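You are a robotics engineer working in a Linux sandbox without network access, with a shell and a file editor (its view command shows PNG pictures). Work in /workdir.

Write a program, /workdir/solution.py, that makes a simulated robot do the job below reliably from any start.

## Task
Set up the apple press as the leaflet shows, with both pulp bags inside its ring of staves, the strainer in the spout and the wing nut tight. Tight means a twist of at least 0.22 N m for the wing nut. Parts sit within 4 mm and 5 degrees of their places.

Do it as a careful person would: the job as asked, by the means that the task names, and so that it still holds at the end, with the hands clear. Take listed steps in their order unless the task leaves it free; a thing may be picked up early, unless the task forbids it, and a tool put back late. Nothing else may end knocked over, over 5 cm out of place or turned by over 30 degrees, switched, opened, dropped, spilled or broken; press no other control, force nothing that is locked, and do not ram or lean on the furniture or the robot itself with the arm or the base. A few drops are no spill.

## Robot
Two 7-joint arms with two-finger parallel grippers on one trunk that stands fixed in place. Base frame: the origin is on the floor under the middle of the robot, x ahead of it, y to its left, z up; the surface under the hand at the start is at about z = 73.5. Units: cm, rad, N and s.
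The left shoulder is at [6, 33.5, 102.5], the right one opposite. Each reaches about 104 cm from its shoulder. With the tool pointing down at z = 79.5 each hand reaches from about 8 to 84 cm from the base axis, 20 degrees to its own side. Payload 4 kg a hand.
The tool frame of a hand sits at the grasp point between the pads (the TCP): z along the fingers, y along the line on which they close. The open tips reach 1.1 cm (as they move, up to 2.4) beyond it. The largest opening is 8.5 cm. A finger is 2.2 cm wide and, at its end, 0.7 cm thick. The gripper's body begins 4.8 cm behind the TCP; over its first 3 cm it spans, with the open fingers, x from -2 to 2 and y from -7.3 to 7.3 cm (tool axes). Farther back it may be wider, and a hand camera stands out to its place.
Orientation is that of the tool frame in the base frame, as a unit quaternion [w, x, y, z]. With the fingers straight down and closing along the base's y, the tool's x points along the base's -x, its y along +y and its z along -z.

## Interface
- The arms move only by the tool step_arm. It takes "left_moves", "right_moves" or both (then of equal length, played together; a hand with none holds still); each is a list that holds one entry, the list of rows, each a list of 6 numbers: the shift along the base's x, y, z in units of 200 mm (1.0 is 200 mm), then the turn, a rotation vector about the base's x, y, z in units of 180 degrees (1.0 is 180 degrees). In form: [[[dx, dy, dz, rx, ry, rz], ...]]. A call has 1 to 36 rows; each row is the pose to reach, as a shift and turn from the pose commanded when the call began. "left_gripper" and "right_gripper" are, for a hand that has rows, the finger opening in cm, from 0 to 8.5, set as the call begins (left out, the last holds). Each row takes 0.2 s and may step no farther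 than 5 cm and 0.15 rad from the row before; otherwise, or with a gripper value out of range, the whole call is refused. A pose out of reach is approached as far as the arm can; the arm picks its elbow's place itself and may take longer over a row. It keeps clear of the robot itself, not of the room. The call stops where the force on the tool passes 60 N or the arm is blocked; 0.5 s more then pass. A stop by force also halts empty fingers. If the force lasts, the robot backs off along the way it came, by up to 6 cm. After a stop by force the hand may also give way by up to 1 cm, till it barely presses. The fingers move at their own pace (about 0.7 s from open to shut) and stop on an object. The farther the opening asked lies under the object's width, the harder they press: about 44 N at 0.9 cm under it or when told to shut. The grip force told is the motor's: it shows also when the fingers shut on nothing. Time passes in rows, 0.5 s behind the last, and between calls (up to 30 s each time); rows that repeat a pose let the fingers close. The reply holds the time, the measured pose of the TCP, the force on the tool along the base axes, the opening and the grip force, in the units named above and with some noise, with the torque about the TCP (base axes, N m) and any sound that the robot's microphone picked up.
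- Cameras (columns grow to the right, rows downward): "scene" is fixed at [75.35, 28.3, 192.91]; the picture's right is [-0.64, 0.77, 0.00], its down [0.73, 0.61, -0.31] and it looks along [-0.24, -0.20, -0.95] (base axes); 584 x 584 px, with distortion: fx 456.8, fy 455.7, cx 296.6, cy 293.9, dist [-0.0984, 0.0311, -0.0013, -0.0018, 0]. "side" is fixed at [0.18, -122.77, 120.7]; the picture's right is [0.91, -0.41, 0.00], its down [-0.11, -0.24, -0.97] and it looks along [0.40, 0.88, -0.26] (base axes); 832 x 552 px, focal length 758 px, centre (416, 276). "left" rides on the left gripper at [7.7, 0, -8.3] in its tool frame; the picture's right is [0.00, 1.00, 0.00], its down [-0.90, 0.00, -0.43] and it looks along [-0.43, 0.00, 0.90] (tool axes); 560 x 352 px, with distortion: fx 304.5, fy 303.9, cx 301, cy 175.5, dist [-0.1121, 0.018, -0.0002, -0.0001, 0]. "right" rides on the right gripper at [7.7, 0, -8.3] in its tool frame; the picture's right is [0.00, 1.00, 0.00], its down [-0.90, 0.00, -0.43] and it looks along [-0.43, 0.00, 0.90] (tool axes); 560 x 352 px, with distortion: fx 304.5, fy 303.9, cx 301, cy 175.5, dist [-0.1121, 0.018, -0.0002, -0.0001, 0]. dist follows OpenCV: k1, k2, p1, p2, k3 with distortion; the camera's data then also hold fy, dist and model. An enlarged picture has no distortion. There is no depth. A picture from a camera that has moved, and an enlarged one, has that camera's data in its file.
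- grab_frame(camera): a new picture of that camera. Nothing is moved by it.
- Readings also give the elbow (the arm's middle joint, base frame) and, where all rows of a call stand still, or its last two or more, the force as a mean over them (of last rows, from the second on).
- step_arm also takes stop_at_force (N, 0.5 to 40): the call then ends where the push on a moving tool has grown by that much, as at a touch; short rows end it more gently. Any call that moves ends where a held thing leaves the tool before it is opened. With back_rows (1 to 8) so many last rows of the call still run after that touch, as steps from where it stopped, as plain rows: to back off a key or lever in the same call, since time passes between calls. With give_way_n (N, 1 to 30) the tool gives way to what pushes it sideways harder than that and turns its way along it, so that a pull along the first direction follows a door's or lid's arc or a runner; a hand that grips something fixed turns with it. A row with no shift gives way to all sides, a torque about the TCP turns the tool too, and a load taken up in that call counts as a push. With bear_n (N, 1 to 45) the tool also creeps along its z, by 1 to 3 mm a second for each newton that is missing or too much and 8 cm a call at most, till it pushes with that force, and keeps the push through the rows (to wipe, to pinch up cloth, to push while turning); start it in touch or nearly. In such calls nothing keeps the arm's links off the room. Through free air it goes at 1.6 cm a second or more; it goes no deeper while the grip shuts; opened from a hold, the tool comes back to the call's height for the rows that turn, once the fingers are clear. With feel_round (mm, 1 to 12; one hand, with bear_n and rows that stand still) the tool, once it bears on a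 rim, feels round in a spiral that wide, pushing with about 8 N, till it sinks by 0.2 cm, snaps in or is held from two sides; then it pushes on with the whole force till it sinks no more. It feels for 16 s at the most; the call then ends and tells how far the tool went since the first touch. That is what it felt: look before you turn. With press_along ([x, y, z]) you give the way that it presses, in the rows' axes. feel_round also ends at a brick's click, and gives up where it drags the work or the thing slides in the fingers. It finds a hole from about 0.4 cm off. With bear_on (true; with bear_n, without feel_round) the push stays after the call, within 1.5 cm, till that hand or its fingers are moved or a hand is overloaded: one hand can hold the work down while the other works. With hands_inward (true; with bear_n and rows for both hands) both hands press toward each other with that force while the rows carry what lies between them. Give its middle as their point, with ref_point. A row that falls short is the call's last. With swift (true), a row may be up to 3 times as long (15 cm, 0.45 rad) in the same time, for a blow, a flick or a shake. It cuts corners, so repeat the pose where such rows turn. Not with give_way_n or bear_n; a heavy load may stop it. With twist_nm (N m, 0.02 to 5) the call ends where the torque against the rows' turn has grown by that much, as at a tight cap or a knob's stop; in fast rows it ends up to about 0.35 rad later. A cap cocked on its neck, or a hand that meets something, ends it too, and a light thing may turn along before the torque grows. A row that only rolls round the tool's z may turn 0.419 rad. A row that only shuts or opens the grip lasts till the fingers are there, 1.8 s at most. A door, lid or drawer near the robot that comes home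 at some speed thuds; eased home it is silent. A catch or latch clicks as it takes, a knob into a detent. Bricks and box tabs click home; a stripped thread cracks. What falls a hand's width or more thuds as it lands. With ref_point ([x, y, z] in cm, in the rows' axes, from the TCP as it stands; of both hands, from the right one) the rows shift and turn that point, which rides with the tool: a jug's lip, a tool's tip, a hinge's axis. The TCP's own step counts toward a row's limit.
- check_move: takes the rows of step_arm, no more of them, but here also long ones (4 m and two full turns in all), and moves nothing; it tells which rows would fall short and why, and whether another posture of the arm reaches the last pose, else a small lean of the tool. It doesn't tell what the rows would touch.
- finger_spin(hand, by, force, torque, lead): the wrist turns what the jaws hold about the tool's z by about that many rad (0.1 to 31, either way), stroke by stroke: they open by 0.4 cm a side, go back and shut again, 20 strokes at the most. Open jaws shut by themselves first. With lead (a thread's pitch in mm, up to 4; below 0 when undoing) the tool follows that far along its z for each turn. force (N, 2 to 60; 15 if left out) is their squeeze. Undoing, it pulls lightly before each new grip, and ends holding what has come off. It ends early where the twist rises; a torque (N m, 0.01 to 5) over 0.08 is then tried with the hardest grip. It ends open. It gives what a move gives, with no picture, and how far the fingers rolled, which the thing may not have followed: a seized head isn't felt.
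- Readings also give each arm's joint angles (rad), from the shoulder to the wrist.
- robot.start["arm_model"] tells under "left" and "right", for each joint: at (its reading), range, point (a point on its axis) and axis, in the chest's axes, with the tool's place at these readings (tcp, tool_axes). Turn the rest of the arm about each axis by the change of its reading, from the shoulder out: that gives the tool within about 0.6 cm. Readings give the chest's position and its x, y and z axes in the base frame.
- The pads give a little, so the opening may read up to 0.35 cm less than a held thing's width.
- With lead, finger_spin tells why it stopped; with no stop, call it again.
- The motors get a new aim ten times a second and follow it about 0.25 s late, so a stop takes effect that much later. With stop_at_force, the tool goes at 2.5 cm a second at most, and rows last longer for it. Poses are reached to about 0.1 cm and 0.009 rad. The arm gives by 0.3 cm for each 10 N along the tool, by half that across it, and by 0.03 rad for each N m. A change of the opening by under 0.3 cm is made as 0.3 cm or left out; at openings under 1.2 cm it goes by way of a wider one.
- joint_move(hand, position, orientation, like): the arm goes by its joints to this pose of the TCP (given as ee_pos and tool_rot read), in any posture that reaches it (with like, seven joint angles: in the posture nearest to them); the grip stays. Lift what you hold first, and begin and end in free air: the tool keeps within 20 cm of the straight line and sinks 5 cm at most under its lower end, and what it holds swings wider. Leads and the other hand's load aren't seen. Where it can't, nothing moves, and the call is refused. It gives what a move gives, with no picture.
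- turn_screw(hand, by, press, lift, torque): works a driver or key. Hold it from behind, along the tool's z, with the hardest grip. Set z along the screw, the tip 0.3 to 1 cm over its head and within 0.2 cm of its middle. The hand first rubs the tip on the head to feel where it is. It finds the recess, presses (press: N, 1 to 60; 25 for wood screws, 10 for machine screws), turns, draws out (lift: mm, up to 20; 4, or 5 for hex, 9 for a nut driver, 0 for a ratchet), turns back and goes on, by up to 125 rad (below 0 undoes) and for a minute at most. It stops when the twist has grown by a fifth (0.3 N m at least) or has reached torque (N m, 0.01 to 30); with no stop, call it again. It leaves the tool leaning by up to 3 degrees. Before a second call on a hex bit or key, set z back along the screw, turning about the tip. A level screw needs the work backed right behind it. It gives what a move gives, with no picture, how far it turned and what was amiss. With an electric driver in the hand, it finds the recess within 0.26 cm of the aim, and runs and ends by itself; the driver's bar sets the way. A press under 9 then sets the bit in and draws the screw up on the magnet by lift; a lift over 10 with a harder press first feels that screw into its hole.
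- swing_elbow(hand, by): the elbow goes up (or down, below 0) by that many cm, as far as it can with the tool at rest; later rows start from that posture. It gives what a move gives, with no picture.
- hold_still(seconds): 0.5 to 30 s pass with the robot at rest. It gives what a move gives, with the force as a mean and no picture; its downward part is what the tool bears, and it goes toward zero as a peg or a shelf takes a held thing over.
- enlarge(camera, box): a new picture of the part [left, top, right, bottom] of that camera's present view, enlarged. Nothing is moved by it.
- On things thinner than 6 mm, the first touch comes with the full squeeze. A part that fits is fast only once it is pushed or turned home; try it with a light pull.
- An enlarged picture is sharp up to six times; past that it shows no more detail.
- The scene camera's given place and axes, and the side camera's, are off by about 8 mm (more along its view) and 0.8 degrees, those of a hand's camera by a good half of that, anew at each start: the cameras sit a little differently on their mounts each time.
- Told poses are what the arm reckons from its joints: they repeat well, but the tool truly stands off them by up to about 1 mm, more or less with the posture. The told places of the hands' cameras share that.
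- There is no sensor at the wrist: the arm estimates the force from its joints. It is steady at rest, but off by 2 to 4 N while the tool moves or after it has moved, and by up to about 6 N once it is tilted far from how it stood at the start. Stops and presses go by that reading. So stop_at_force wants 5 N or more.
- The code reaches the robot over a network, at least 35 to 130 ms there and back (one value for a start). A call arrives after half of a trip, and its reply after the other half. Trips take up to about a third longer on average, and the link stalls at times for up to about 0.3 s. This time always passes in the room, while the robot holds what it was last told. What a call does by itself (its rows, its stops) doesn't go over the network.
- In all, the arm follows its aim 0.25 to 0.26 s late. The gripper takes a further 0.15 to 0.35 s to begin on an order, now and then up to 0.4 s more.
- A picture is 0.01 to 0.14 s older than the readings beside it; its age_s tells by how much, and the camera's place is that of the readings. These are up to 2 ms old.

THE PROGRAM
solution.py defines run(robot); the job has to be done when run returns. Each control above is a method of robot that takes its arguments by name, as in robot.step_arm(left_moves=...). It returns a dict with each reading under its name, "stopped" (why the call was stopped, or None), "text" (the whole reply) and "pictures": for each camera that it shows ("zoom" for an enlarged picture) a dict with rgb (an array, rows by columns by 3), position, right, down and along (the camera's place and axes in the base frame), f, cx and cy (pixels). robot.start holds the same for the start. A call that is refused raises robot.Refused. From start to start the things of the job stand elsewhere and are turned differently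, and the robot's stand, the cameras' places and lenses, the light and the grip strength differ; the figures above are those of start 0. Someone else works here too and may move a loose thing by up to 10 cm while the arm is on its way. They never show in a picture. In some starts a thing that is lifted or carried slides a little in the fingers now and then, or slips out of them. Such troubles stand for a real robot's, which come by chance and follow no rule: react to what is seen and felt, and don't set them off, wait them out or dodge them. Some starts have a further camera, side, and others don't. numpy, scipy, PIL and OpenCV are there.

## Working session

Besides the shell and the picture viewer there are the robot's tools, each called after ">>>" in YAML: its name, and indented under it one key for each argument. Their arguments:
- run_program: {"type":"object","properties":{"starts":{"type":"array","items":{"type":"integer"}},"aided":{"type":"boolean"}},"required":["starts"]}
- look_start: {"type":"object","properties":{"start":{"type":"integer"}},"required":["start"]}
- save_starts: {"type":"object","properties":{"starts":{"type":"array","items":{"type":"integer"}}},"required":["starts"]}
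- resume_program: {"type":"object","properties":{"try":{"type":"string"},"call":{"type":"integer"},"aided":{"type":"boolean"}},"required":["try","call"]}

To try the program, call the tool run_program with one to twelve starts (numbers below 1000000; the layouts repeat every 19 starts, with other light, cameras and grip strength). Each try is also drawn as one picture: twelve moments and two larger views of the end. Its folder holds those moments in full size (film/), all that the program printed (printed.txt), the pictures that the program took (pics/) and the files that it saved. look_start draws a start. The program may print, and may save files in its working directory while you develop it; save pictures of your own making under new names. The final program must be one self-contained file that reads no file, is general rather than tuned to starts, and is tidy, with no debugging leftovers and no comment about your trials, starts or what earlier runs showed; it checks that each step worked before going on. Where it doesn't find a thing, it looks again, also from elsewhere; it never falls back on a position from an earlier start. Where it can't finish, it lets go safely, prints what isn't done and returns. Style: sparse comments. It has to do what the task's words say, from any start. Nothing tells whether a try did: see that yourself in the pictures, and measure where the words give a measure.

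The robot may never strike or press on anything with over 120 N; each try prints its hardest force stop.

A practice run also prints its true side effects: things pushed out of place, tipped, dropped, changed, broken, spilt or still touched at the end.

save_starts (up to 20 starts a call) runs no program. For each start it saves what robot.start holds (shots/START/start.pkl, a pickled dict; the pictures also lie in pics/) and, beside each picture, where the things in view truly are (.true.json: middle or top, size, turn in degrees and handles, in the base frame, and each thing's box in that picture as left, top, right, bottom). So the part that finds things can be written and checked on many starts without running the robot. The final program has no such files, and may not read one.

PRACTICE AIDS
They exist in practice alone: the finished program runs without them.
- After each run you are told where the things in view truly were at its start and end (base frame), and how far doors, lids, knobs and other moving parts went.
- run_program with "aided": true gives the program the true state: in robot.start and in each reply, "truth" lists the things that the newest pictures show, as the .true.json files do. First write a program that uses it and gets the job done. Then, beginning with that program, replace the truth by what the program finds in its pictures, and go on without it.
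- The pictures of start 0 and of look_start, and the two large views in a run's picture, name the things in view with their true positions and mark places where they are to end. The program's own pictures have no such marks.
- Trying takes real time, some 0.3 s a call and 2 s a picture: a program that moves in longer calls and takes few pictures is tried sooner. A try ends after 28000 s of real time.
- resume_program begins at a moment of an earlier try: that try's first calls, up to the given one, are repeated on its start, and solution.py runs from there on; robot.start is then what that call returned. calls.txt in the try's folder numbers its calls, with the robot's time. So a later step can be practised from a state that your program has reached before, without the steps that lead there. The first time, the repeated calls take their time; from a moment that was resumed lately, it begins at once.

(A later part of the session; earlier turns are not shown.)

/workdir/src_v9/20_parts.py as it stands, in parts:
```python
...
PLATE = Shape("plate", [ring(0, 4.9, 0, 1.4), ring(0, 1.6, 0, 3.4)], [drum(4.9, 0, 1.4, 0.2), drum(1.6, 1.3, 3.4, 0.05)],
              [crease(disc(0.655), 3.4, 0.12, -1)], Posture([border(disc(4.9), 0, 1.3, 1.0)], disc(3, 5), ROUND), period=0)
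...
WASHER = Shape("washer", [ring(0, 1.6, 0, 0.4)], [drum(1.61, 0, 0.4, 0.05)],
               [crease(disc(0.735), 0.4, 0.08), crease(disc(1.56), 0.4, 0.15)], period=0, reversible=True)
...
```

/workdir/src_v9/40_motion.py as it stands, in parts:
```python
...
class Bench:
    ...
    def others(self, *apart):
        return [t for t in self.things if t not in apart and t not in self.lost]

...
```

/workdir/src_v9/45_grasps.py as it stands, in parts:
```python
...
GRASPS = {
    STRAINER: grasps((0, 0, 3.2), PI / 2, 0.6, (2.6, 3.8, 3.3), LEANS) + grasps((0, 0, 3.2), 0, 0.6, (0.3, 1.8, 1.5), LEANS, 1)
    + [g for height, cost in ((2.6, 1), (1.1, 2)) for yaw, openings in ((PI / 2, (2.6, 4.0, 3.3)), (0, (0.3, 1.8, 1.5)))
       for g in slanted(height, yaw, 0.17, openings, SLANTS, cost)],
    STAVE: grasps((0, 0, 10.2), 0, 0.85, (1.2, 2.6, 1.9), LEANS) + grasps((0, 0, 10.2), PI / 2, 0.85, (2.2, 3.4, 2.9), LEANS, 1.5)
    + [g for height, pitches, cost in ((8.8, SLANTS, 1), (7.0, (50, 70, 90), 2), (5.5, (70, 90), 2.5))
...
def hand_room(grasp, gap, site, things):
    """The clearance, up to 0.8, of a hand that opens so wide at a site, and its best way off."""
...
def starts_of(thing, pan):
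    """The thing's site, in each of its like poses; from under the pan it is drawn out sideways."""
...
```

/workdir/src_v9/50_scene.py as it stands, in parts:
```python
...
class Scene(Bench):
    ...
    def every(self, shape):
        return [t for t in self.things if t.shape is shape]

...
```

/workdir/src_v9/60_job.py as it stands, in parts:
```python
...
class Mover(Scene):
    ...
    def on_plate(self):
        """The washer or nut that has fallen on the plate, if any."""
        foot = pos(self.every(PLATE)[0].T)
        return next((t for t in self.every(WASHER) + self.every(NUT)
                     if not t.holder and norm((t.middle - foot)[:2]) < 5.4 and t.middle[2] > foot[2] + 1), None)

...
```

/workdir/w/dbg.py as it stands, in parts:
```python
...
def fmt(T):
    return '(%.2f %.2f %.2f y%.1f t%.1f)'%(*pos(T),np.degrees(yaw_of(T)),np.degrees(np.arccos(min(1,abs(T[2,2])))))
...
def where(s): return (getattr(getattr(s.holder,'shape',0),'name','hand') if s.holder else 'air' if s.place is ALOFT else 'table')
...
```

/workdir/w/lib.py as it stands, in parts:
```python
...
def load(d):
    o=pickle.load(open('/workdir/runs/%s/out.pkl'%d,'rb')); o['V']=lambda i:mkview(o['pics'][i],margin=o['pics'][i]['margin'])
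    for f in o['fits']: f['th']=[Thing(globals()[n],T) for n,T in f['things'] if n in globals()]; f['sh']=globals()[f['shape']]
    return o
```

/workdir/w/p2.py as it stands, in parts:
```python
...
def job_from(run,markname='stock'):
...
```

View /workdir/w/b.png

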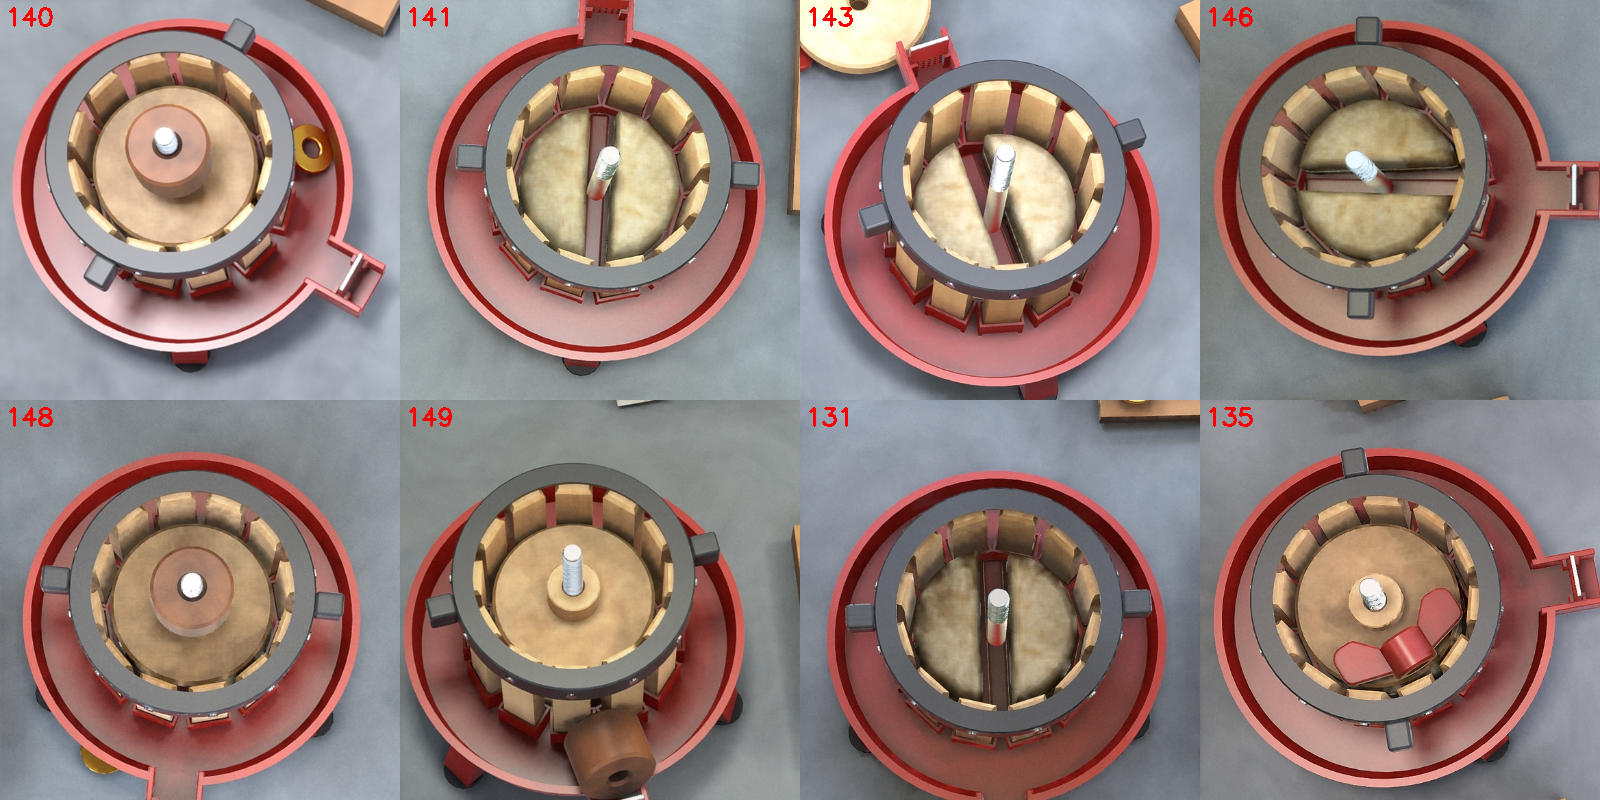

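```bash
cd /workdir; cat src/20_parts.py
```

```text
# ---------------------------------------------------------------- shapes of the parts

def disc(r, n=48):
    a = np.arange(n) * 2 * PI / n
    return r * np.c_[np.cos(a), np.sin(a)]


def oblong(hx, hy, x=0.0, y=0.0):
    return np.array([[-hx, -hy], [hx, -hy], [hx, hy], [-hx, hy]]) + [x, y]


def stack(*layers):
    """Corners of a convex solid from (outline, height) layers."""
    return np.vstack([np.c_[xy, np.full(len(xy), z)] for xy, z in layers])


def prism(xy, z0, z1):
    return stack((xy, z0), (xy, z1))


def drum(r, z0, z1, bevel):
    return stack((disc(r - bevel), z0), (disc(r), z0 + bevel), (disc(r), z1 - bevel), (disc(r - bevel), z1))


def bar(hx, hy, height, bevel):
    end, side = oblong(hx - bevel, hy - bevel), oblong(hx, hy)
    return stack((end, 0), (side, bevel), (side, height - bevel), (end, height))


def along(points, spacing, closed=True, measure=None):
    """Evenly spaced points on a polyline, with its direction there."""
    points = np.asarray(points, float)
    measure = points if measure is None else measure
    if closed:
        points, measure = np.vstack([points, points[:1]]), np.vstack([measure, measure[:1]])
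    s = np.r_[0, np.cumsum(np.linalg.norm(np.diff(measure, axis=0), axis=1))]
    n = int(np.clip(s[-1] / spacing, 2, 400))
    at = (np.arange(n) + 0.5) * s[-1] / n
    i = np.searchsorted(s, at) - 1
    d = points[i + 1] - points[i]
    return points[i] + d * ((at - s[i]) / (s[i + 1] - s[i]))[:, None], d / np.linalg.norm(d, axis=1)[:, None]


def crease(xy, z, spacing, shade=0, closed=True):
    """An edge seen from above: point, direction and shade (1: brighter on its left, -1: darker)."""
    P, D = along(np.c_[xy, np.full(len(xy), z)], spacing, closed)
    return np.c_[P, D, np.full(len(P), shade)]


def border(xy, z0, z1, spacing, closed=True):
    """An upright wall round the left of a polyline: point, outward normal, foot and top."""
    P, D = along(xy, spacing, closed)
    return np.c_[P, D[:, 1], -D[:, 0], np.tile([z0, z1], (len(P), 1))]


def turn_creases(E, a):
    return np.c_[E[:, :3] @ rot_z(a).T, E[:, 3:6] @ rot_z(a).T, E[:, 6]]


def box(hx, hy, z0, z1, x=0.0, y=0.0):
    return [0, x, y, hx, hy, z0, z1]


def ring(r0, r1, z0, z1, x=0.0, y=0.0):
    return [1, x, y, r0 or -r1, r1, z0, z1]


def skin(block):
    kind, x, y, a, b, z0, z1 = block
    xy = disc(b, 4 * int(np.clip(1.5 * b, 2, 12))) if kind else np.vstack([oblong(a, b), along(oblong(a, b), 1.5)[0]])
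    return stack(*[(xy + [x, y], z) for z in np.linspace(z0, z1, int((z1 - z0) / 2) + 2)])


def spins(period):
    return [flat(yaw=a) for a in np.arange(0, 2 * PI - 0.01, period or rad(15))]


class Posture:
    """How a thing rests on the table: the borders and some inner points that show from above."""

    def __init__(self, borders, core=(), yaws=(0, 360), local=np.eye(4)):
        self.borders, self.core, self.local = np.vstack(borders), np.array(core, float), local
        self.yaws = rad(np.arange(*yaws, 10))


class Shape:
    """bulk is the room taken; solids (by their outlines) and creases on top and under it give the edges to fit."""

    def __init__(self, name, bulk, solids=(), creases=(), posture=None, colour="warm", period=2 * PI, reversible=False, under=()):
        self.name, self.solids, self.posture, self.colour = name, list(solids), posture, colour
        self.period, self.reversible = period, reversible
        self.bulk = np.array(bulk, float)
        self.creases, self.under = [np.vstack([np.zeros((0, 7)), *edges]) for edges in (creases, under)]
        self.cloud = np.vstack([skin(b) for b in self.bulk])
        self.low, self.high = self.cloud.min(0), self.cloud.max(0)
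        self.middle = (self.low + self.high) / 2
        self.radius = np.linalg.norm(self.cloud - self.middle, axis=1).max()
        self.flip = pose(self.high[2] * UP, np.diag([1.0, -1.0, -1.0]))

    def distance(self, P):
        """Signed distance of points in the shape's frame from its bulk."""
        kind, x, y, a, b, z0, z1 = self.bulk.T
        x, y, z = P[..., :1] - x, P[..., 1:2] - y, P[..., 2:]
        r = np.hypot(x, y)
        d = np.array([np.where(kind, a - r, abs(x) - a), np.where(kind, r - b, abs(y) - b), np.maximum(z0 - z, z - z1)])
        return (np.sqrt((np.maximum(d, 0) ** 2).sum(0)) + np.minimum(d.max(0), 0)).min(-1)

    def likes(self, T):
        """The poses in which the shape looks the same as at T."""
        return [P @ S for P in (T, T @ self.flip)[:1 + self.reversible] for S in spins(self.period)]

    def head_up(self, T):
        return T @ self.flip if self.reversible and T[2, 2] < 0 else T

    def foot(self, T):
        """The height of the lowest point over the table."""
        return apply(T, self.cloud)[:, 2].min() - TABLE


class Thing:
    """A shape at a pose; it moves along with its holder, in which it may fill a place."""

    def __init__(self, shape, local, holder=None, place=None):
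        self.shape, self.local, self.holder, self.place = shape, local, holder, place

    @property
    def T(self):
        return self.holder.T @ self.local if self.holder else self.local

    @property
    def middle(self):
        return apply(self.T, self.shape.middle)

    def put(self, T, holder=None, place=None):
        self.local, self.holder, self.place = inv(holder.T) @ T if holder else T, holder, place

    def move(self, T):
        self.put(T, self.holder, self.place)

    def surround(self, margin):
        return np.vstack([apply(self.T, self.shape.cloud) + [x, y, 0] for x, y in disc(margin, 4)])


def clearance(shape, T, things, enough):
    """The least distance between a shape and these things, if that is less than enough."""
    least = enough
    for thing in things:
        other, M = thing.shape, inv(T) @ thing.T
        if least < -1 or shape.distance(apply(M, other.middle)) > other.radius + least:
            continue
        for A, B, N in ((shape, other, M), (other, shape, inv(M))):
            P = apply(N, B.cloud)
            P = P[(abs(P - A.middle) < A.high - A.middle + least).all(1)]
            if len(P):
                least = min(least, A.distance(P).min())
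    return least


@functools.lru_cache(None)
def hand_shape(gap):
    """Fingers, knuckles, body, wrist and camera in the tool frame."""
    tip, g = reach(gap), gap / 2
    parts = [(1.1, g, g + 0.7, tip - 0.65, tip), (1.1, g, g + 1.33, tip - 4, tip - 0.65),
             (1.3, g, g + 3.1, tip - 5, tip - 4), (1.4, min(g, 1.2), g + 3.7, tip - 5.8, tip - 5),
             (1.4, min(g, 1.2), g + 4.3, -4.8, tip - 5.8)]
    fingers = [box(hx, (y1 - y0) / 2, z0, z1, 0, side * (y0 + y1) / 2) for hx, y0, y1, z0, z1 in parts for side in (1, -1)]
    return Shape("hand", fingers + [box(2.0, 5.8 + gap / 5.7, -7.8, -4.8), ring(0, 4.4, -25, -7.8), ring(0, 10, -37, -25),
                                    box(0.9, 1.8, -12, -7.8, -4.6), box(3.5, 1.8, -13.5, -7.4, 6.8), box(2.2, 4.8, -16.3, -13.5, 5.6)])


FLOOR, SOCKET_TOP, SPINDLE_TOP, RING_R, SLOT_X, BAG_X = 5.0, 7.2, 19.7, 6.0, 12.0, 2.8
SOCKET_ANGLES = rad(15 + 30 * np.arange(12))


def pan_creases():
    socket = np.vstack([crease(oblong(0.886, 1.385, RING_R), SOCKET_TOP, 0.55, 1),
                        crease(oblong(0.722, 1.221, RING_R), SOCKET_TOP, 0.55, -1)])
    out = [turn_creases(socket, a) for a in SOCKET_ANGLES]
    return out + [crease(disc(10.6, 180)[6:-5], 6.88, 0.6, 0, False), crease(disc(10.09, 180)[6:-5], 6.88, 0.6, -1, False)]


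def spout_creases():
    out = []
    for s in (1, -1):
        out.append(crease([(10.7, 1.73 * s), (13.4, 1.73 * s)], 6.84, 0.25, 0, False))
        out += [crease([(x, 0.93 * s), (x, 1.33 * s)], 6.88, 0.1, -shade * s, False)
                for x, shade in ((11.5, 1), (11.7, -1), (12.3, 1), (12.5, -1))]
    return out


def bag_outline(r, x):
    a = np.linspace(-1, 1, 25) * np.arccos(x / r)
    return r * np.c_[np.cos(a), np.sin(a)] - [BAG_X, 0]


def leaflet_border():
    rise = np.arange(1.0, 12, 1.5)
    sides = [np.c_[0.6 * rise, 21 * s + 0 * rise, 0 * rise, s + 0 * rise, rise, rise] for s in (1, -1)]
    return sides + [border([(0, 21), (0, -21)], 0.2, 0.2, 1.5, False)]


WING = np.array([(1.3, 0.47), (3.7, 1.13), (3.95, 1.39), (3.95, 2.77), (3.76, 3.12), (3.36, 3.3), (2.42, 3.3), (1.3, 2.07)])
LUG = np.array([(7.3, -0.68), (8.64, -0.68), (8.64, 0.68), (7.3, 0.68)])
BAG_LAYERS = [(4.35, 1.07, 0), (4.78, 0.77, 0.88), (4.88, 0.8, 2.2)]
RACK_HOLES = list(itertools.product((-5.4, 0, 5.4), (-2.6, 2.6)))
LYING = rot_v((-PI / 2, 0, 0))
ROUND, HALF_TURN, FACING = (0, 1), (0, 180), (-40, 41)

PAN = Shape("pan", [ring(0, 10.4, 4.3, FLOOR), ring(10.1, 10.6, FLOOR, 6.9), ring(5.1, 7.0, FLOOR, SOCKET_TOP),
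                    box(1.7, 1.73, 4.5, 6.85, SLOT_X), ring(0, 0.6, FLOOR, SPINDLE_TOP), box(5.0, 0.6, FLOOR, 5.7)]
            + [ring(0, 1.3, 0, 4.3, x, y) for x, y in disc(-10, 3)], [], pan_creases() + spout_creases(),
            Posture([border(disc(10.5)[2:-1], 4.8, 6.9, 2.2, False),
                     border([(11.2, -1.73), (13.6, -1.73), (13.6, 1.73), (11.2, 1.73)], 4.8, 6.9, 0.8, False)], disc(9.8, 5), ROUND),
            "red")
SPOUT = Shape("spout", PAN.bulk[3:4], [], spout_creases(), colour="red")
SPINDLE = Shape("spindle", [ring(0, 0.6, 17, SPINDLE_TOP)], [drum(0.6, 17, SPINDLE_TOP, 0.09)],
                [crease(disc(0.51), SPINDLE_TOP, 0.08)], colour="steel", period=0)
RACK = Shape("rack", [box(7.8, 5.0, 0, 2.4)], [prism(oblong(7.8, 5.0), 0, 2.4)],
             [crease(oblong(1.18, 0.68, x, y), 2.4, 0.35, -1) for x, y in RACK_HOLES],
             Posture([border(oblong(7.8, 5.0), 0, 2.4, 1.2)], disc(3, 5), HALF_TURN), period=PI)
TRAY = Shape("tray", [box(5.0, 2.25, 0, 1.55)], [prism(oblong(5.0, 2.25), 0, 1.55)], [crease(oblong(1.37, 0.2, 2.5), 1.55, 0.15, -1)],
             Posture([border(oblong(5.0, 2.2), 0, 1.55, 0.8)], [(0, 1.2), (0, -1.2)], HALF_TURN), period=PI)
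JUG = Shape("jug", [ring(0, 7.5, 0, 28)], [], [], Posture([border(disc(5.6), 0, 12, 1.2)], disc(3, 5), ROUND), period=0)
LEAFLET = Shape("leaflet", [box(9 - 1.2 * k, 21.5, 0, 4 * k + 3, 8.5 + 1.2 * k) for k in range(7)], [], [],
                Posture(leaflet_border(), [(1, y) for y in (-20, -7, 7, 20)], FACING), "paper")
STRAINER = Shape("strainer", [box(1.3, 0.15, 0, 3.8)], [bar(1.3, 0.155, 3.8, 0.045)], [crease(oblong(1.255, 0.11), 3.8, 0.08)],
                 colour="steel", period=PI)
BAG = Shape("pulp bag", [box(0.9, 4.5, 0.7, 5.3, -1.1), box(0.75, 4.0, 0, 6, -1.0), box(1.6, 3.2, 0.7, 5.3, -0.4),
                         box(1.5, 2.2, 0, 6, -0.2), box(2.0, 1.8, 0.7, 5.3)],
            [stack(*[(bag_outline(r, x), h) for r, x, z in BAG_LAYERS for h in (z, 6 - z)])], [],
            Posture([border(bag_outline(4.75, 0.85), 0.5, 5.4, 0.7)], [(0, 0), (-0.8, 2), (-0.8, -2)]), reversible=True)
STAVE = Shape("stave", [box(1.1, 0.6, 0, 11)], [bar(1.1, 0.6, 11, 0.2)], [crease(oblong(0.9, 0.4), 11, 0.12)],
              period=PI, reversible=True)
LUGS = Shape("lugs", [box(0.8, 0.7, 0, 2.0, s * 7.85) for s in (1, -1)], [], [crease(s * LUG, 1.85, 0.1, 0, False) for s in (1, -1)])
HOOP = Shape("hoop", [ring(5.9, 7.15, 0, 1.9), *LUGS.bulk], [prism(s * LUG, 0.1, 1.93) for s in (1, -1)],
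             [crease(disc(7.08, 120), 1.86, 0.4), crease(disc(5.89, 120), 1.86, 0.4)],
             Posture([border(disc(7.15), 0, 1.9, 2.0), border(disc(5.9)[::-1], 1.9, 0.3, 2.0)], (), ROUND), "dark", PI,
             under=[crease(disc(7.08, 120), 0.04, 0.4), crease(disc(5.89, 120), 1.7, 0.4)])
PLATE = Shape("plate", [ring(0, 4.9, 0, 1.4), ring(0, 1.6, 0, 3.4)], [drum(4.9, 0, 1.4, 0.2), drum(1.6, 1.3, 3.4, 0.05)],
              [crease(disc(0.655), 3.4, 0.12, -1)], Posture([border(disc(4.9), 0, 1.3, 1.0)], disc(3, 5), ROUND), period=0)
BLOCK = Shape("block", [ring(0, 2.4, 0, 3.6)], [drum(2.4, 0, 3.6, 0.2)], [],
              Posture([border(disc(2.4), 0.1, 3.5, 0.6)], disc(1.6, 5), ROUND), period=0, reversible=True)
WASHER = Shape("washer", [ring(0, 1.6, 0, 0.4)], [drum(1.61, 0, 0.4, 0.05)],
               [crease(disc(0.735), 0.4, 0.08), crease(disc(1.56), 0.4, 0.15)], period=0, reversible=True)
NUT = Shape("wing nut", [ring(0, 1.39, 0, 2.13), box(3.98, 0.35, 0.8, 2.13), *[box(1.15, 0.35, 2, 3.3, x) for x in (-2.83, 2.83)]],
            [drum(1.39, 0, 2.13, 0.11)] + [np.array([(s * x, y, z) for x, z in WING for y in (-0.35, 0.35)]) for s in (1, -1)],
            [crease(disc(0.8), 2.13, 0.15)],
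            Posture([border(np.vstack([[(1.3, 0)], WING, WING[::-1] * [-1, 1], [(-1.3, 0)]]) - [0, 1.5], 1.2, 1.7, 0.55)],
                    [(0, -0.5), (2.8, 0.6), (-2.8, 0.6)], local=pose((0, -1.5, 1.4), LYING)), "red", PI)

# A place's depth is the way from first touch to home; a part may be let go at the heights in slack.
Place = collections.namedtuple("Place", "shape local depth push landmark slack", defaults=(13, None, (0,)))
ANYWHERE, ALOFT = Place(None, None, 1.4, 7), Place(None, None, 0)
PLACES = {
    PAN: [Place(STRAINER, flat(SLOT_X, 0, FLOOR, PI / 2), 1.9, 10, PAN, (0, 0.8)),
          *[Place(BAG, flat(0, s * (BAG_X + 0.05), FLOOR, s * PI / 2), 2.2, 13, PAN) for s in (1, -1)],
          *[Place(STAVE, flat(yaw=a) @ flat(RING_R, 0, FLOOR, PI / 2), 2.2, 13, PAN) for a in SOCKET_ANGLES],
          Place(HOOP, flat(z=14.4, yaw=PI / 2), 1.6),
          Place(PLATE, flat(z=11.0), 8.7),
          Place(BLOCK, flat(z=14.4), 5.3),
          Place(WASHER, flat(z=18.0), 1.7, 8, SPINDLE, (0.45,)),
          Place(NUT, flat(z=19.38), 0.5, 7, SPINDLE)],
    RACK: [Place(STAVE, flat(x, y, 0.6), 1.8, 10, RACK) for x, y in RACK_HOLES],
    TRAY: [Place(STRAINER, flat(2.5, 0, 0.4), 1.15, 8, TRAY), Place(WASHER, flat(-2.5, 0, 2.4), 0.8, 8, TRAY)],
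}
```

```bash
cd /workdir; for r in 034 035 036 037 038 039; do for d in runs/${r}_*; do grep -E 'PRINT Trouble|LOCATED' $d/log.txt | head -8 | cut -c1-110 | sed "s|^|${d#runs/} |"; done; done | grep -A1 -iE 'slip|left the|dropp|lost' | grep -v '^--' | cut -c1-140 | head -90
```

```text
034_start96 [115] PRINT Trouble: the strainer slipped out of the fingers
034_start96 [126] LOCATED pan (56.82 8.25 73.50 y-179.2 t0.0) [55.62  8.23 83.35] table
034_start96 [269] PRINT Trouble: the strainer slipped out of the fingers
034_start98 [135] PRINT Trouble: the pulp bag slipped out of the fingers
034_start98 [152] LOCATED pulp bag (66.09 45.02 73.50 y97.1 t0.0) [66.09 45.02 76.5 ] table
035_start103 [379] PRINT Trouble: the hoop slipped out of the fingers
035_start103 [396] LOCATED hoop (44.80 -45.05 73.50 y153.9 t0.0) [ 44.8  -45.05  74.5 ] table
035_start103 [424] PRINT Trouble: the plate slipped out of the fingers
035_start103 [441] LOCATED plate (55.09 41.08 73.50 y89.0 t0.0) [55.09 41.08 75.2 ] table
035_start106 [392] PRINT Trouble: the hoop slipped out of the fingers
035_start106 [409] LOCATED hoop (63.14 -33.09 73.50 y95.4 t0.0) [ 63.14 -33.09  74.5 ] table
035_start108 [545] PRINT Trouble: the pulp bag slipped out of the fingers
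035_start108 [562] LOCATED pulp bag (39.65 54.78 75.50 y86.9 t90.0) [40.79 57.55 75.5 ] table
036_start108 [409] PRINT Trouble: the plate slipped out of the fingers
036_start108 [426] LOCATED plate (71.11 48.48 73.50 y40.5 t0.0) [71.11 48.48 75.2 ] table
036_start114 [91] PRINT Trouble: the pulp bag slipped out of the fingers
036_start114 [108] LOCATED pulp bag (32.79 11.19 75.50 y60.0 t90.0) [30.39 13.   75.5 ] table
036_start114 [141] PRINT Trouble: the pulp bag slipped out of the fingers
036_start114 [464] LOCATED pulp bag (53.45 29.69 77.64 y-168.8 t85.8) [56.42 30.04 77.86] table
036_start117 [171] PRINT Trouble: the stave slipped out of the fingers
036_start117 [228] LOCATED stave (60.30 28.74 74.07 y-168.2 t0.2) [60.31 28.75 79.57] rack
036_start117 [471] PRINT Trouble: the plate slipped out of the fingers
036_start117 [488] LOCATED plate (41.44 57.82 73.50 y39.5 t0.0) [41.44 57.82 75.2 ] table
036_start117 [515] PRINT Trouble: the block slipped out of the fingers
036_start117 [532] LOCATED block (42.44 -30.35 73.50 y-160.5 t0.0) [ 42.44 -30.35  75.3 ] table
036_start118 [460] PRINT Trouble: the wing nut slipped out of the fingers
036_start118 [477] LOCATED wing nut (36.44 -6.97 74.89 y-127.5 t90.0) [35.14 -5.97 74.89] table
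037_start120 [494] PRINT Trouble: the wing nut slipped out of the fingers
037_start120 [511] LOCATED wing nut (37.84 -40.20 74.95 y69.9 t89.0) [ 36.29 -39.64  74.92] table
037_start122 [391] PRINT Trouble: the hoop slipped out of the fingers
037_start122 [408] LOCATED hoop (44.95 -45.14 73.50 y-26.0 t0.0) [ 44.95 -45.14  74.5 ] table
038_start129 [274] PRINT Trouble: the stave slipped out of the fingers
038_start129 [291] LOCATED stave (59.83 38.61 74.10 y-179.9 t0.6) [59.85 38.55 79.6 ] rack
038_start130 [450] PRINT Trouble: the block slipped out of the fingers
038_start130 [467] LOCATED block (45.24 20.80 73.50 y-49.0 t0.0) [45.24 20.8  75.3 ] table
038_start133 [117] PRINT Trouble: the pulp bag slipped out of the fingers
038_start133 [134] LOCATED pulp bag (44.26 42.72 73.50 y13.3 t0.0) [44.26 42.72 76.5 ] table
039_start138 [449] PRINT Trouble: the washer slipped out of the fingers
039_start138 [758] LOCATED washer (44.91 3.15 79.42 y179.9 t86.8) [44.89  2.95 79.43] table
039_start142 [450] PRINT Trouble: the block slipped out of the fingers
039_start142 [467] LOCATED block (48.17 -32.93 73.50 y-177.8 t0.0) [ 48.17 -32.93  75.3 ] table
039_start144 [484] PRINT Trouble: the wing nut slipped out of the fingers
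039_start144 [502] LOCATED wing nut (50.57 -15.97 75.82 y-85.1 t53.4) [ 51.89 -15.86  74.84] table
```

```bash
cd /workdir; cat src/10_arm.py
```

```text
# ---------------------------------------------------------------- arms

CAMERA_PITCH = np.arcsin(0.43)
MOUNT = pose((7.7, 0.0, -8.3), rot_y(-CAMERA_PITCH) @ rot_z(PI / 2))
WIDE = 8.5


def reach(gap):
    """How far the finger tips stand beyond the TCP at this opening."""
    return 2.42 - 5.7 * (1 - np.sqrt(1 - ((gap / 2 - 0.6) / 5.7) ** 2))


def floats(values):
    return [float(v) for v in values]


class Arm:
    def __init__(self, robot, side):
        self.robot, self.side = robot, side
        self.sign = 1.0 if side == "left" else -1.0
        self.mirror = np.diag([1.0, self.sign, 1.0])
        model = robot.start["arm_model"][side]
        points = np.array(model["point"])
        self.shoulder = points[1] + robot.start["chest position"]
        self.upper, self.fore = norm(points[3] - points[1]), norm(points[5] - points[3])
        self.hand = norm(points[5] - model["tcp"])
        self.low, self.high = np.array(model["range"]).T
        self.lens = robot.start["pictures"][side]
        self.cam_error, self.calibrated = np.eye(4), False
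        self.held, self.held_gap = None, 0.0
        self.read(robot.start)

    def read(self, reply, aim=None):
        s = self.side
        w, x, y, z = reply[s + "_tool_rot"]
        self.T = pose(reply[s + "_ee_pos"], Rotation.from_quat([x, y, z, w]).as_matrix())
        self.q = np.array(reply[s + "_joint angles"], float)
        self.torque = np.array(reply[s + "_torque"], float)
        self.gap = float(np.clip(reply[s + "_finger_gap"], 0, WIDE))
        self.stopped = reply["stopped"]
        self.aim = aim if aim is not None and not self.stopped and norm(pos(aim) - pos(self.T)) < 0.3 else self.T
        if self.held and self.gap < self.held_gap - min(0.8, 0.6 * self.held_gap):
            raise Astray(self.let_go(), "slipped out of the fingers")

    @property
    def body(self):
        return Thing(hand_shape(round(self.gap, 1)), self.T)

    def let_go(self):
        thing, self.held = self.held, None
        thing.put(thing.T)
        return thing

    def expect(self, T):
        if norm(pos(T) - pos(self.T)) > 1.5:
            raise Trouble("the %s arm was held up" % self.side)

    def forward(self, q):
        R = rot_z(-q[0]) @ rot_y(q[1])
        p = self.upper * R[:, 2]
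        R = R @ rot_z(q[2]) @ rot_y(q[3])
        p = p + self.fore * R[:, 2]
        R = R @ rot_z(q[4]) @ rot_y(q[5]) @ rot_z(q[6] + PI)
        M = self.mirror
        return pose(self.shoulder + M @ (p + self.hand * R[:, 2]), M @ R @ M)

    def solve(self, T):
        """Joint angles with the elbow up and a cost that grows near the limits, or (None, inf)."""
        M, R = self.mirror, T[:3, :3]
        w = M @ (pos(T) - self.hand * R[:, 2] - self.shoulder)
        d, a, b = norm(w), self.upper, self.fore
        if not 26.0 < d < a + b - 0.5:
            return None, np.inf
        u = w / d
        up = unit(UP - u[2] * u)
        aside = np.cross(up, u)
        along = (a * a - b * b + d * d) / (2 * d)
        best = None, np.inf
        for swivel in (0.3, 0.0, 0.6, -0.3, 0.9):
            e = along * u + np.sqrt(a * a - along ** 2) * (np.cos(swivel) * up + np.sin(swivel) * aside)
            q1, q2 = -np.arctan2(e[1], e[0]), np.arccos(e[2] / a)
            F = rot_z(-q1) @ rot_y(q2)
            f = F.T @ (w - e) / b
            q3, q4 = np.arctan2(f[1], f[0]), np.arccos(min(f[2], 1))
            W = (F @ rot_z(q3) @ rot_y(q4)).T @ M @ R @ M
            q5, q6 = np.arctan2(W[1, 2], W[0, 2]), np.arccos(min(W[2, 2], 1))
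            q = np.array([q1, q2, q3, q4, q5, q6, wrap(np.arctan2(W[2, 1], -W[2, 0]) - PI)])
            room = np.minimum(q - self.low, self.high - q)
            if room.min() < 0.1:
                continue
            tight = np.maximum(0, 1 - np.append(room, (q2, q6, 0.8 * (q4 - 0.15))) / 0.45)
            cost = 3 * (tight ** 2).sum() + 0.5 * (swivel - 0.3) ** 2 + 0.3 * max(0, abs(q5) - 1.2) ** 2
            if cost < best[1]:
                best = q, cost
            if cost < 0.05:
                break
        return best

    def arc(self, A, q0, B, q1):
        """The poses that the hand passes when the joints turn evenly."""
        errors = pos(A) - pos(self.forward(q0)), pos(B) - pos(self.forward(q1))
        for t in np.linspace(0, 1, int(abs(q1 - q0).max() / 0.09 + norm(pos(B) - pos(A)) / 5) + 2):
            yield shifted(self.forward(q0 + t * (q1 - q0)), (1 - t) * errors[0] + t * errors[1])

    def swing(self, goal, q):
        """Follows the arc in legs so nearly straight that the robot does not pick another way."""
        poses = list(self.arc(self.T, self.q, goal, q))[:-1] + [goal]
        joints, points = np.linspace(self.q, q, len(poses)), np.array([pos(T) for T in poses])
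        bulge = np.linalg.norm((points - np.linspace(points[0], points[-1], len(poses))) * [1, 1, 2.5], axis=1).max()
        legs = np.array_split(np.arange(1, len(poses)), int(np.sqrt(bulge / 11)) + 1)
        while legs:
            leg = legs.pop(0)
            T = poses[leg[-1]]
            x, y, z, w = Rotation.from_matrix(T[:3, :3]).as_quat()
            try:
                self.read(self.robot.joint_move(hand=self.side, position=floats(pos(T)), orientation=floats((w, x, y, z)),
                                                like=floats(joints[leg[-1]])), T)
            except self.robot.Refused:
                if len(leg) > 4:
                    legs[:0] = np.array_split(leg, 2)
                    continue
                self.move(*[poses[i] for i in leg], step=4)
            self.expect(T)

    def play(self, poses, grip=None, **options):
        """One call through these TCP poses."""
        steps = [difference(self.aim, T) for T in poses]
        options[self.side + "_moves"] = [[floats(np.r_[shift / 20, turn / PI]) for shift, turn in steps]]
        if grip is not None:
            options[self.side + "_gripper"] = float(np.clip(grip, 0, WIDE))
        self.read(self.robot.step_arm(**options), poses[-1])

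    def move(self, *stations, step=2.5, **options):
        """Straight lines through these poses."""
        poses = between([self.aim, *stations], step, 0.1)
        while poses:
            self.play(poses[:35] + poses[:35][-1:], **options)
            poses = [] if self.stopped else poses[35:]

    def settle(self, T, tolerance=0.06):
        for _ in range(3):
            shift, turn = difference(self.T, T)
            if norm(shift * [1, 1, 0.5]) < tolerance and norm(turn) < 0.007:
                return
            self.aim = blend(self.aim, self.T, 0.4)
            self.move(T)

    def jaws(self, opening):
        if abs(opening - self.gap) > 0.2:
            self.play([self.aim] * 2, grip=opening)

    def loosen(self, opening):
        """Opens the jaws this wide, and at any rate wider than the pads give."""
        self.jaws(max(opening, self.gap + 0.4))

    def view(self, points=None):
        """A picture of the hand's camera, enlarged round the given points."""
        if points is None:
            picture = self.robot.grab_frame(camera=self.side)["pictures"][self.side]
        else:
            size = np.array(self.lens["rgb"].shape[1::-1], float)
            q = apply(inv(self.T @ MOUNT @ self.cam_error), points)
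            uv = np.clip(q[:, :2] / np.maximum(q[:, 2:], 1) * self.lens["f"] + [self.lens["cx"], self.lens["cy"]], 0, size)
            half = size / 2 * np.clip(((np.ptp(uv, axis=0) + 8) / size).max(), 0.2, 1)
            middle = np.clip((uv.min(0) + uv.max(0)) / 2, half, size - half)
            picture = self.robot.enlarge(camera=self.side, box=floats(np.r_[middle - half, middle + half]))["pictures"]["zoom"]
        return View(picture, pos(self.T), self.gap, self.cam_error, 0.15 if self.calibrated else 0.6)
```

```bash
cd /workdir/w; cat > t50.py <<'E'
from p2 import *
P=builtins.print
o=pickle.load(open('/workdir/runs/043_start141/out.pkl','rb')); P([m for m in o['extra']['marks']][-8:])
m=[m for m in o['extra']['marks'] if m[0]=='l'][-1]
j=job_from('043_start141',m); w=j.every(WASHER)[0]; pl=j.every(PLATE)[0]; j.lost=[]
P(fmt(w.T),fmt(pl.T),where(w),where(pl))
for gi,g in enumerate(GRASPS[WASHER]):
    st=starts_of(w,j.pan)
    P(gi,'%.2f'%max(hand_room(g,g.before,s,j.others(w))[0] for s in st),end='; ')
P(j.on_plate())
E
python t50.py; awk '/DROP/{f=1} f' ../runs/043_start141/log.txt | grep -E 'PLAN|LOCATED|PRINT|DROP|FAILED|fit plate' | cut -c1-150 | tail -12;  awk '/DROP/{f=1} f' ../runs/040*/log.txt | head -0; grep -E 'PLAN|LOCATED|PRINT' ../runs/040*/log.txt | cut -c1-160
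```

```text
['c422', 'c443', 'l460', 'c477', 'l496', 'c513', 'l532', 'l551']
(37.37 -5.66 74.88 y65.0 t0.6) (34.04 -3.96 73.50 y0.0 t0.0) table table
0 -0.35; 1 -0.31; 2 -0.37; 3 -0.29; 4 -0.39; 5 -0.27; 6 -0.41; 7 -0.04; 8 -0.02; 9 -0.02; 10 -0.00; 11 -0.04; 12 -0.00; 13 -0.06; 14 0.08; 15 0.00; 16 0.00; 17 -0.00; 18 -0.00; 19 -0.00; 20 -0.00; <lib.Thing object at 0x7f9d055937f0>
[477] LOCATED washer (52.77 5.63 85.92 y8.5 t1.3) [52.76  5.63 86.12] table
[477] PLAN block right cost 0.0 w 4.8 g 0 pan (55.97 3.82 91.53 y-3.8 t0.0) pull [0. 0.] -> table (46.00 -38.00 77.13 y-120.0 t0.0) slack 0
[513] LOCATED washer (52.78 5.64 85.89 y1.7 t2.3) [52.78  5.63 86.09] table
[513] PLAN plate right cost 1.2 w 3.2 g 0 pan (55.98 3.85 88.83 y-3.8 t0.0) pull [0. 0.] -> table (34.00 -4.00 77.83 y180.0 t0.0) slack 0
[517] fit plate pics [121] (55.99 3.71 84.50 y176.2 t0.0) moved [ 0.01 -0.14  0.  ] [0. 0. 0.] sup 0.79
[517] fit plate pics [121] (55.98 3.84 84.50 y165.5 t2.6) moved [-0.   -0.01  0.  ] [ -0.39   1.36 -10.72] sup 0.76
[527] fit plate pics [122, 123] (33.95 -4.00 78.50 y0.1 t0.3) moved [-0.   -0.    0.02] [ 0.   -0.21  0.  ] sup 0.85
[527] fit plate pics [122, 123] (33.96 -4.00 78.50 y0.1 t0.5) moved [0.   0.   0.02] [ 0.   -0.35  0.  ] sup 0.86
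[532] fit plate pics [124] (34.01 -3.99 73.50 y0.0 t0.0) moved [0.01 0.01 0.  ] [0. 0. 0.] sup 0.95
[535] fit plate pics [125] (34.04 -3.96 73.50 y0.0 t0.0) moved [0.03 0.03 0.  ] [0. 0. 0.] sup 0.92
[551] LOCATED washer (37.37 -5.66 74.88 y65.0 t0.6) [37.37 -5.67 75.08] table
[551] PRINT Trouble: the washer cannot be taken where it seems to lie
[466] LOCATED washer (42.13 11.97 85.96 y142.4 t3.9) [42.14 11.98 86.16] table
[466] PLAN block left cost 0.3 w 4.8 g 0 pan (45.81 13.39 91.53 y-85.4 t0.0) pull [0. 0.] -> table (52.00 58.00 77.13 y-135.0 t0.0) slack 0
[504] LOCATED washer (42.22 11.92 85.87 y107.7 t1.3) [42.22 11.92 86.07] table
[504] PLAN plate left cost 1.2 w 3.2 g 0 pan (45.80 13.28 88.83 y-10.4 t0.0) pull [0. 0.] -> table (70.00 32.00 77.83 y-150.0 t0.0) slack 0
[542] LOCATED washer (71.75 35.31 74.94 y-153.1 t0.1) [71.75 35.31 75.14] table
[542] PLAN washer left cost 5.8 w 3.2 g 14 table (71.75 35.31 77.39 y-153.1 t0.1) pull [0. 0.] -> table (36.00 62.00 75.95 y-120.0 t0.0) slack 0
[561] PLAN plate left cost 0.8 w 3.2 g 0 table (69.94 31.94 77.83 y135.0 t0.0) pull [0. 0.] -> pan (45.78 13.35 88.83 y-85.4 t0.0) slack 0
[570] PRINT Trouble: the plate slipped out of the fingers
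[587] LOCATED plate (69.30 36.76 73.50 y-37.2 t0.0) [69.3  36.76 75.2 ] table
[587] PLAN plate left cost 1.0 w 3.2 g 1 table (69.41 37.03 77.81 y67.8 t10.0) pull [0. 0.] -> pan (45.95 13.12 88.81 y-55.4 t10.0) slack 0
[605] PLAN block left cost 0.0 w 4.8 g 0 table (52.05 58.00 77.13 y-135.0 t0.0) pull [0. 0.] -> pan (45.78 13.35 91.53 y-85.4 t0.0) slack 0
[626] PLAN washer left cost 3.2 w 3.2 g 7 table (36.00 62.01 75.83 y-120.0 t0.0) pull [0. 0.] -> pan (45.78 13.35 93.83 y-85.4 t0.0) slack 0.45
[645] PLAN wing nut right cost 2.7 w 8.0 g 1 table (25.52 11.19 75.46 y-163.9 t20.0) pull [0. 0.] -> pan (45.97 12.83 95.18 y109.6 t70.0) slack 0
[773] PRINT done
```

```bash
cd /workdir/w; awk '/^\[430\] PLAN/{f=1} f' ../runs/043_start143/log.txt | grep -v 'no free way' | cut -c1-210 | head -60
```

```text
[430] PLAN plate left cost 10.2 w 1.4 g 35 table (47.87 20.49 90.66 y5.3 t89.7) pull [0. 0.] -> air (36.34 12.16 89.20 y157.5 t90.0) slack 0
[431]   step l 2 {'left_gripper': 2.8} t1097 [ 54.51  25.45 110.01] g 2.76 F [-1.1  1.2  1.2] M [ 0.17  0.35 -0.04] q [-0.5  0.6 -0.5  1.2 -0.5  1.5  1.1]  
[432]   join l   t1099 [47.41 25.46 95.66] g 2.76 F [-2.1 -1.9  0.3] M [0.13 0.63 0.43] q [-0.8  1.  -0.4  1.8 -1.   1.5  1.2]  
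[433]   step l 5  t1101 [47.42 25.47 90.65] g 2.76 F [-2.6 -2.9  1.3] M [0.05 0.51 0.44] q [-0.8  1.2 -0.3  1.8 -1.   1.4  1.2]  
[434] fit plate pics [101] (49.70 15.45 91.33 y-152.2 t0.3) moved [-0.13 -0.08  0.  ] [0. 0. 0.] sup 0.61
[434] fit plate pics [101] (49.70 15.45 91.33 y-154.5 t0.4) moved [ 0.  0. -0.] [ 0.31  0.31 -2.3 ] sup 0.61
[435]   step l 4 {'stop_at_force': 9} t1104 [47.72 20.45 90.64] g 2.76 F [-3.9 -2.4  1.9] M [0.15 0.69 0.41] q [-0.7  1.2 -0.4  1.9 -1.1  1.3  1.3]  
[436]   step l 2 {'left_gripper': 0.0} t1106 [47.72 20.46 90.65] g 1.4 F [-4.  -2.4  1.9] M [0.1  0.68 0.42] q [-0.7  1.2 -0.4  1.9 -1.1  1.3  1.3]  
[437]   step l 6  t1107 [47.71 20.39 95.66] g 1.4 F [-2.  -1.5 -0.2] M [0.3  0.59 0.01] q [-0.7  1.  -0.4  1.9 -1.1  1.4  1.2]  
[438]   step l 5  t1109 [ 47.72  20.39 100.65] g 1.4 F [-3.8 -1.1 -1.2] M [0.12 0.66 0.37] q [-0.7  0.9 -0.4  1.9 -1.1  1.4  1.1]  
[439] joint_move REFUSED it found no way there; nothing moved
[439]   join l   t1115 [42.31 15.53 99.86] g 1.4 F [-4.1 -2.8  0.4] M [0.37 0.57 0.51] q [-0.6  0.9 -0.4  1.9 -1.   1.5 -0.4]  
[440]   join l   t1120 [36.34 12.18 99.21] g 1.4 F [-1.6 -0.7 -0.9] M [-0.07  0.4   0.26] q [-0.5  0.9 -0.4  1.9 -0.9  1.5 -2. ]  
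[441]   step l 9  t1123 [36.4  12.24 89.17] g 1.4 F [-1.5 -1.5  0.6] M [0.15 0.3  0.12] q [-0.4  1.2 -0.3  1.8 -0.8  1.4 -1.9]  
[442]   step l 3  t1124 [36.38 12.23 92.23] g 1.4 F [-3.  -3.4 -0.2] M [0.   0.3  0.05] q [-0.4  1.1 -0.4  1.9 -0.9  1.4 -1.9]  
[444]   step l 3  t1125 [36.41 12.21 89.19] g 1.4 F [-1.7 -0.2 -2.1] M [-0.28  0.51  0.34] q [-0.4  1.2 -0.3  1.8 -0.8  1.4 -1.9]  
[445] fit plate pics [102, 103] (33.10 8.04 88.49 y-44.8 t0.2) moved [ 0.05  0.04 -0.  ] [ 0.   -0.    0.04] sup 0.49
[445] fit plate pics [102, 103] (33.10 8.04 88.49 y-44.8 t0.2) moved [ 0.05  0.04 -0.  ] [ 0.   -0.    0.03] sup 0.49
[445] HOLD plate pic 103 0.47 (dz-0.00 x0.00 p-0.0 y0.0)
[445] PLAN plate right cost 1.1 w 3.2 g 0 air (33.00 8.00 92.83 y-165.0 t0.0) pull [0. 0.] -> pan (52.18 9.75 88.83 y-5.7 t0.0) slack 0
[446]   step r 2 {'right_gripper': 4.6} t1127 [ 30.01 -54.01 109.99] g 4.64 F [-1.5  2.6  0.6] M [-0.54 -0.22  0.02] q [-1.9  0.4 -1.7  1.6  0.4  1.5  0.3]  
[447]   join r   t1131 [ 46.99 -26.64 104.2 ] g 4.64 F [-1.1  0.6  0.2] M [-0.26 -0.13  0.07] q [-0.6  0.5 -1.1  1.5  0.4  1.4  1.2]  
[448]   join r   t1135 [33.1   8.08 97.87] g 4.64 F [0.3 0.  0.4] M [-0.13  0.06 -0.07] q [ 0.7  0.6 -0.6  1.4  0.3  1.3  2.2]  
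[449] fit plate pics [104] (33.16 8.01 88.49 y15.2 t0.2) moved [ 0.06 -0.03  0.  ] [0. 0. 0.] sup 0.55
[449] fit plate pics [104] (33.14 8.01 88.49 y15.6 t1.4) moved [-0.01  0.01 -0.  ] [ 0.48 -0.97  0.39] sup 0.55
[450]   step r 4 {'stop_at_force': 9} t1138 [33.2   8.01 92.86] g 4.64 F [-1.8  0.4  1.3] M [-0.21 -0.16  0.12] q [ 0.7  0.6 -0.5  1.5  0.3  1.1  2.1]  
[451]   step r 2 {'right_gripper': 1.7} t1140 [33.2   8.01 92.86] g 1.72 F [-1.8  0.5  1.4] M [-0.21 -0.17  0.12] q [ 0.7  0.6 -0.5  1.5  0.3  1.1  2.1]  
[452]   step r 2 {'right_gripper': 4.6} t1141 [33.2   8.01 92.86] g 4.64 F [-1.8  0.4  1.3] M [-0.22 -0.17  0.13] q [ 0.7  0.6 -0.5  1.5  0.3  1.1  2.1]  
[453]   step r 4  t1143 [33.19  8.04 97.86] g 4.64 F [ 0.8  1.3 -0.4] M [-0.31  0.19 -0.04] q [ 0.6  0.6 -0.6  1.4  0.3  1.3  2.2]  
[453] PRINT Trouble: the plate was missed
[454]   join r   t1147 [ 46.21 -28.1  104.81] g 4.64 F [0.2 1.5 0.9] M [-0.23  0.15 -0.07] q [-0.7  0.5 -1.1  1.5  0.3  1.4  1.2]  
[455]   join r   t1151 [ 29.97 -53.97 110.01] g 4.64 F [-1.   1.8 -1.3] M [-0.28 -0.07 -0.06] q [-1.9  0.4 -1.7  1.6  0.4  1.5  0.3]  
[456]   step l 8 {'stop_at_force': 8} t1157 [36.34 12.16 80.09] g 1.4 F [-2.6 -2.2  0.1] M [0.03 0.34 0.31] q [-0.4  1.4 -0.3  1.7 -0.8  1.4 -1.8] stopped in row 5 (left hand): the force on the tool changed by 
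[457]   step l 2 {'left_gripper': 2.4} t1158 [36.34 12.12 80.14] g 2.4 F [-2.6 -3.3  1.7] M [-0.03  0.37  0.14] q [-0.4  1.4 -0.3  1.7 -0.8  1.4 -1.8]  
[458]   step l 4  t1160 [36.4  12.25 85.11] g 2.44 F [-1.  -2.1 -0.2] M [-0.05  0.5  -0.16] q [-0.4  1.3 -0.3  1.8 -0.8  1.4 -1.8]  
[459]   step l 5  t1161 [36.37 12.25 90.09] g 2.44 F [-2.5 -3.3 -0.3] M [-0.01  0.43 -0.08] q [-0.4  1.2 -0.3  1.9 -0.9  1.4 -1.9]  
[460]   join l   t1168 [ 30.05  54.05 110.03] g 2.44 F [-0.3 -1.5 -2.3] M [ 0.41  0.07 -0.29] q [-1.9  0.4 -1.7  1.6  0.4  1.5  0.3]  
[461] cpu 125.836541411
```

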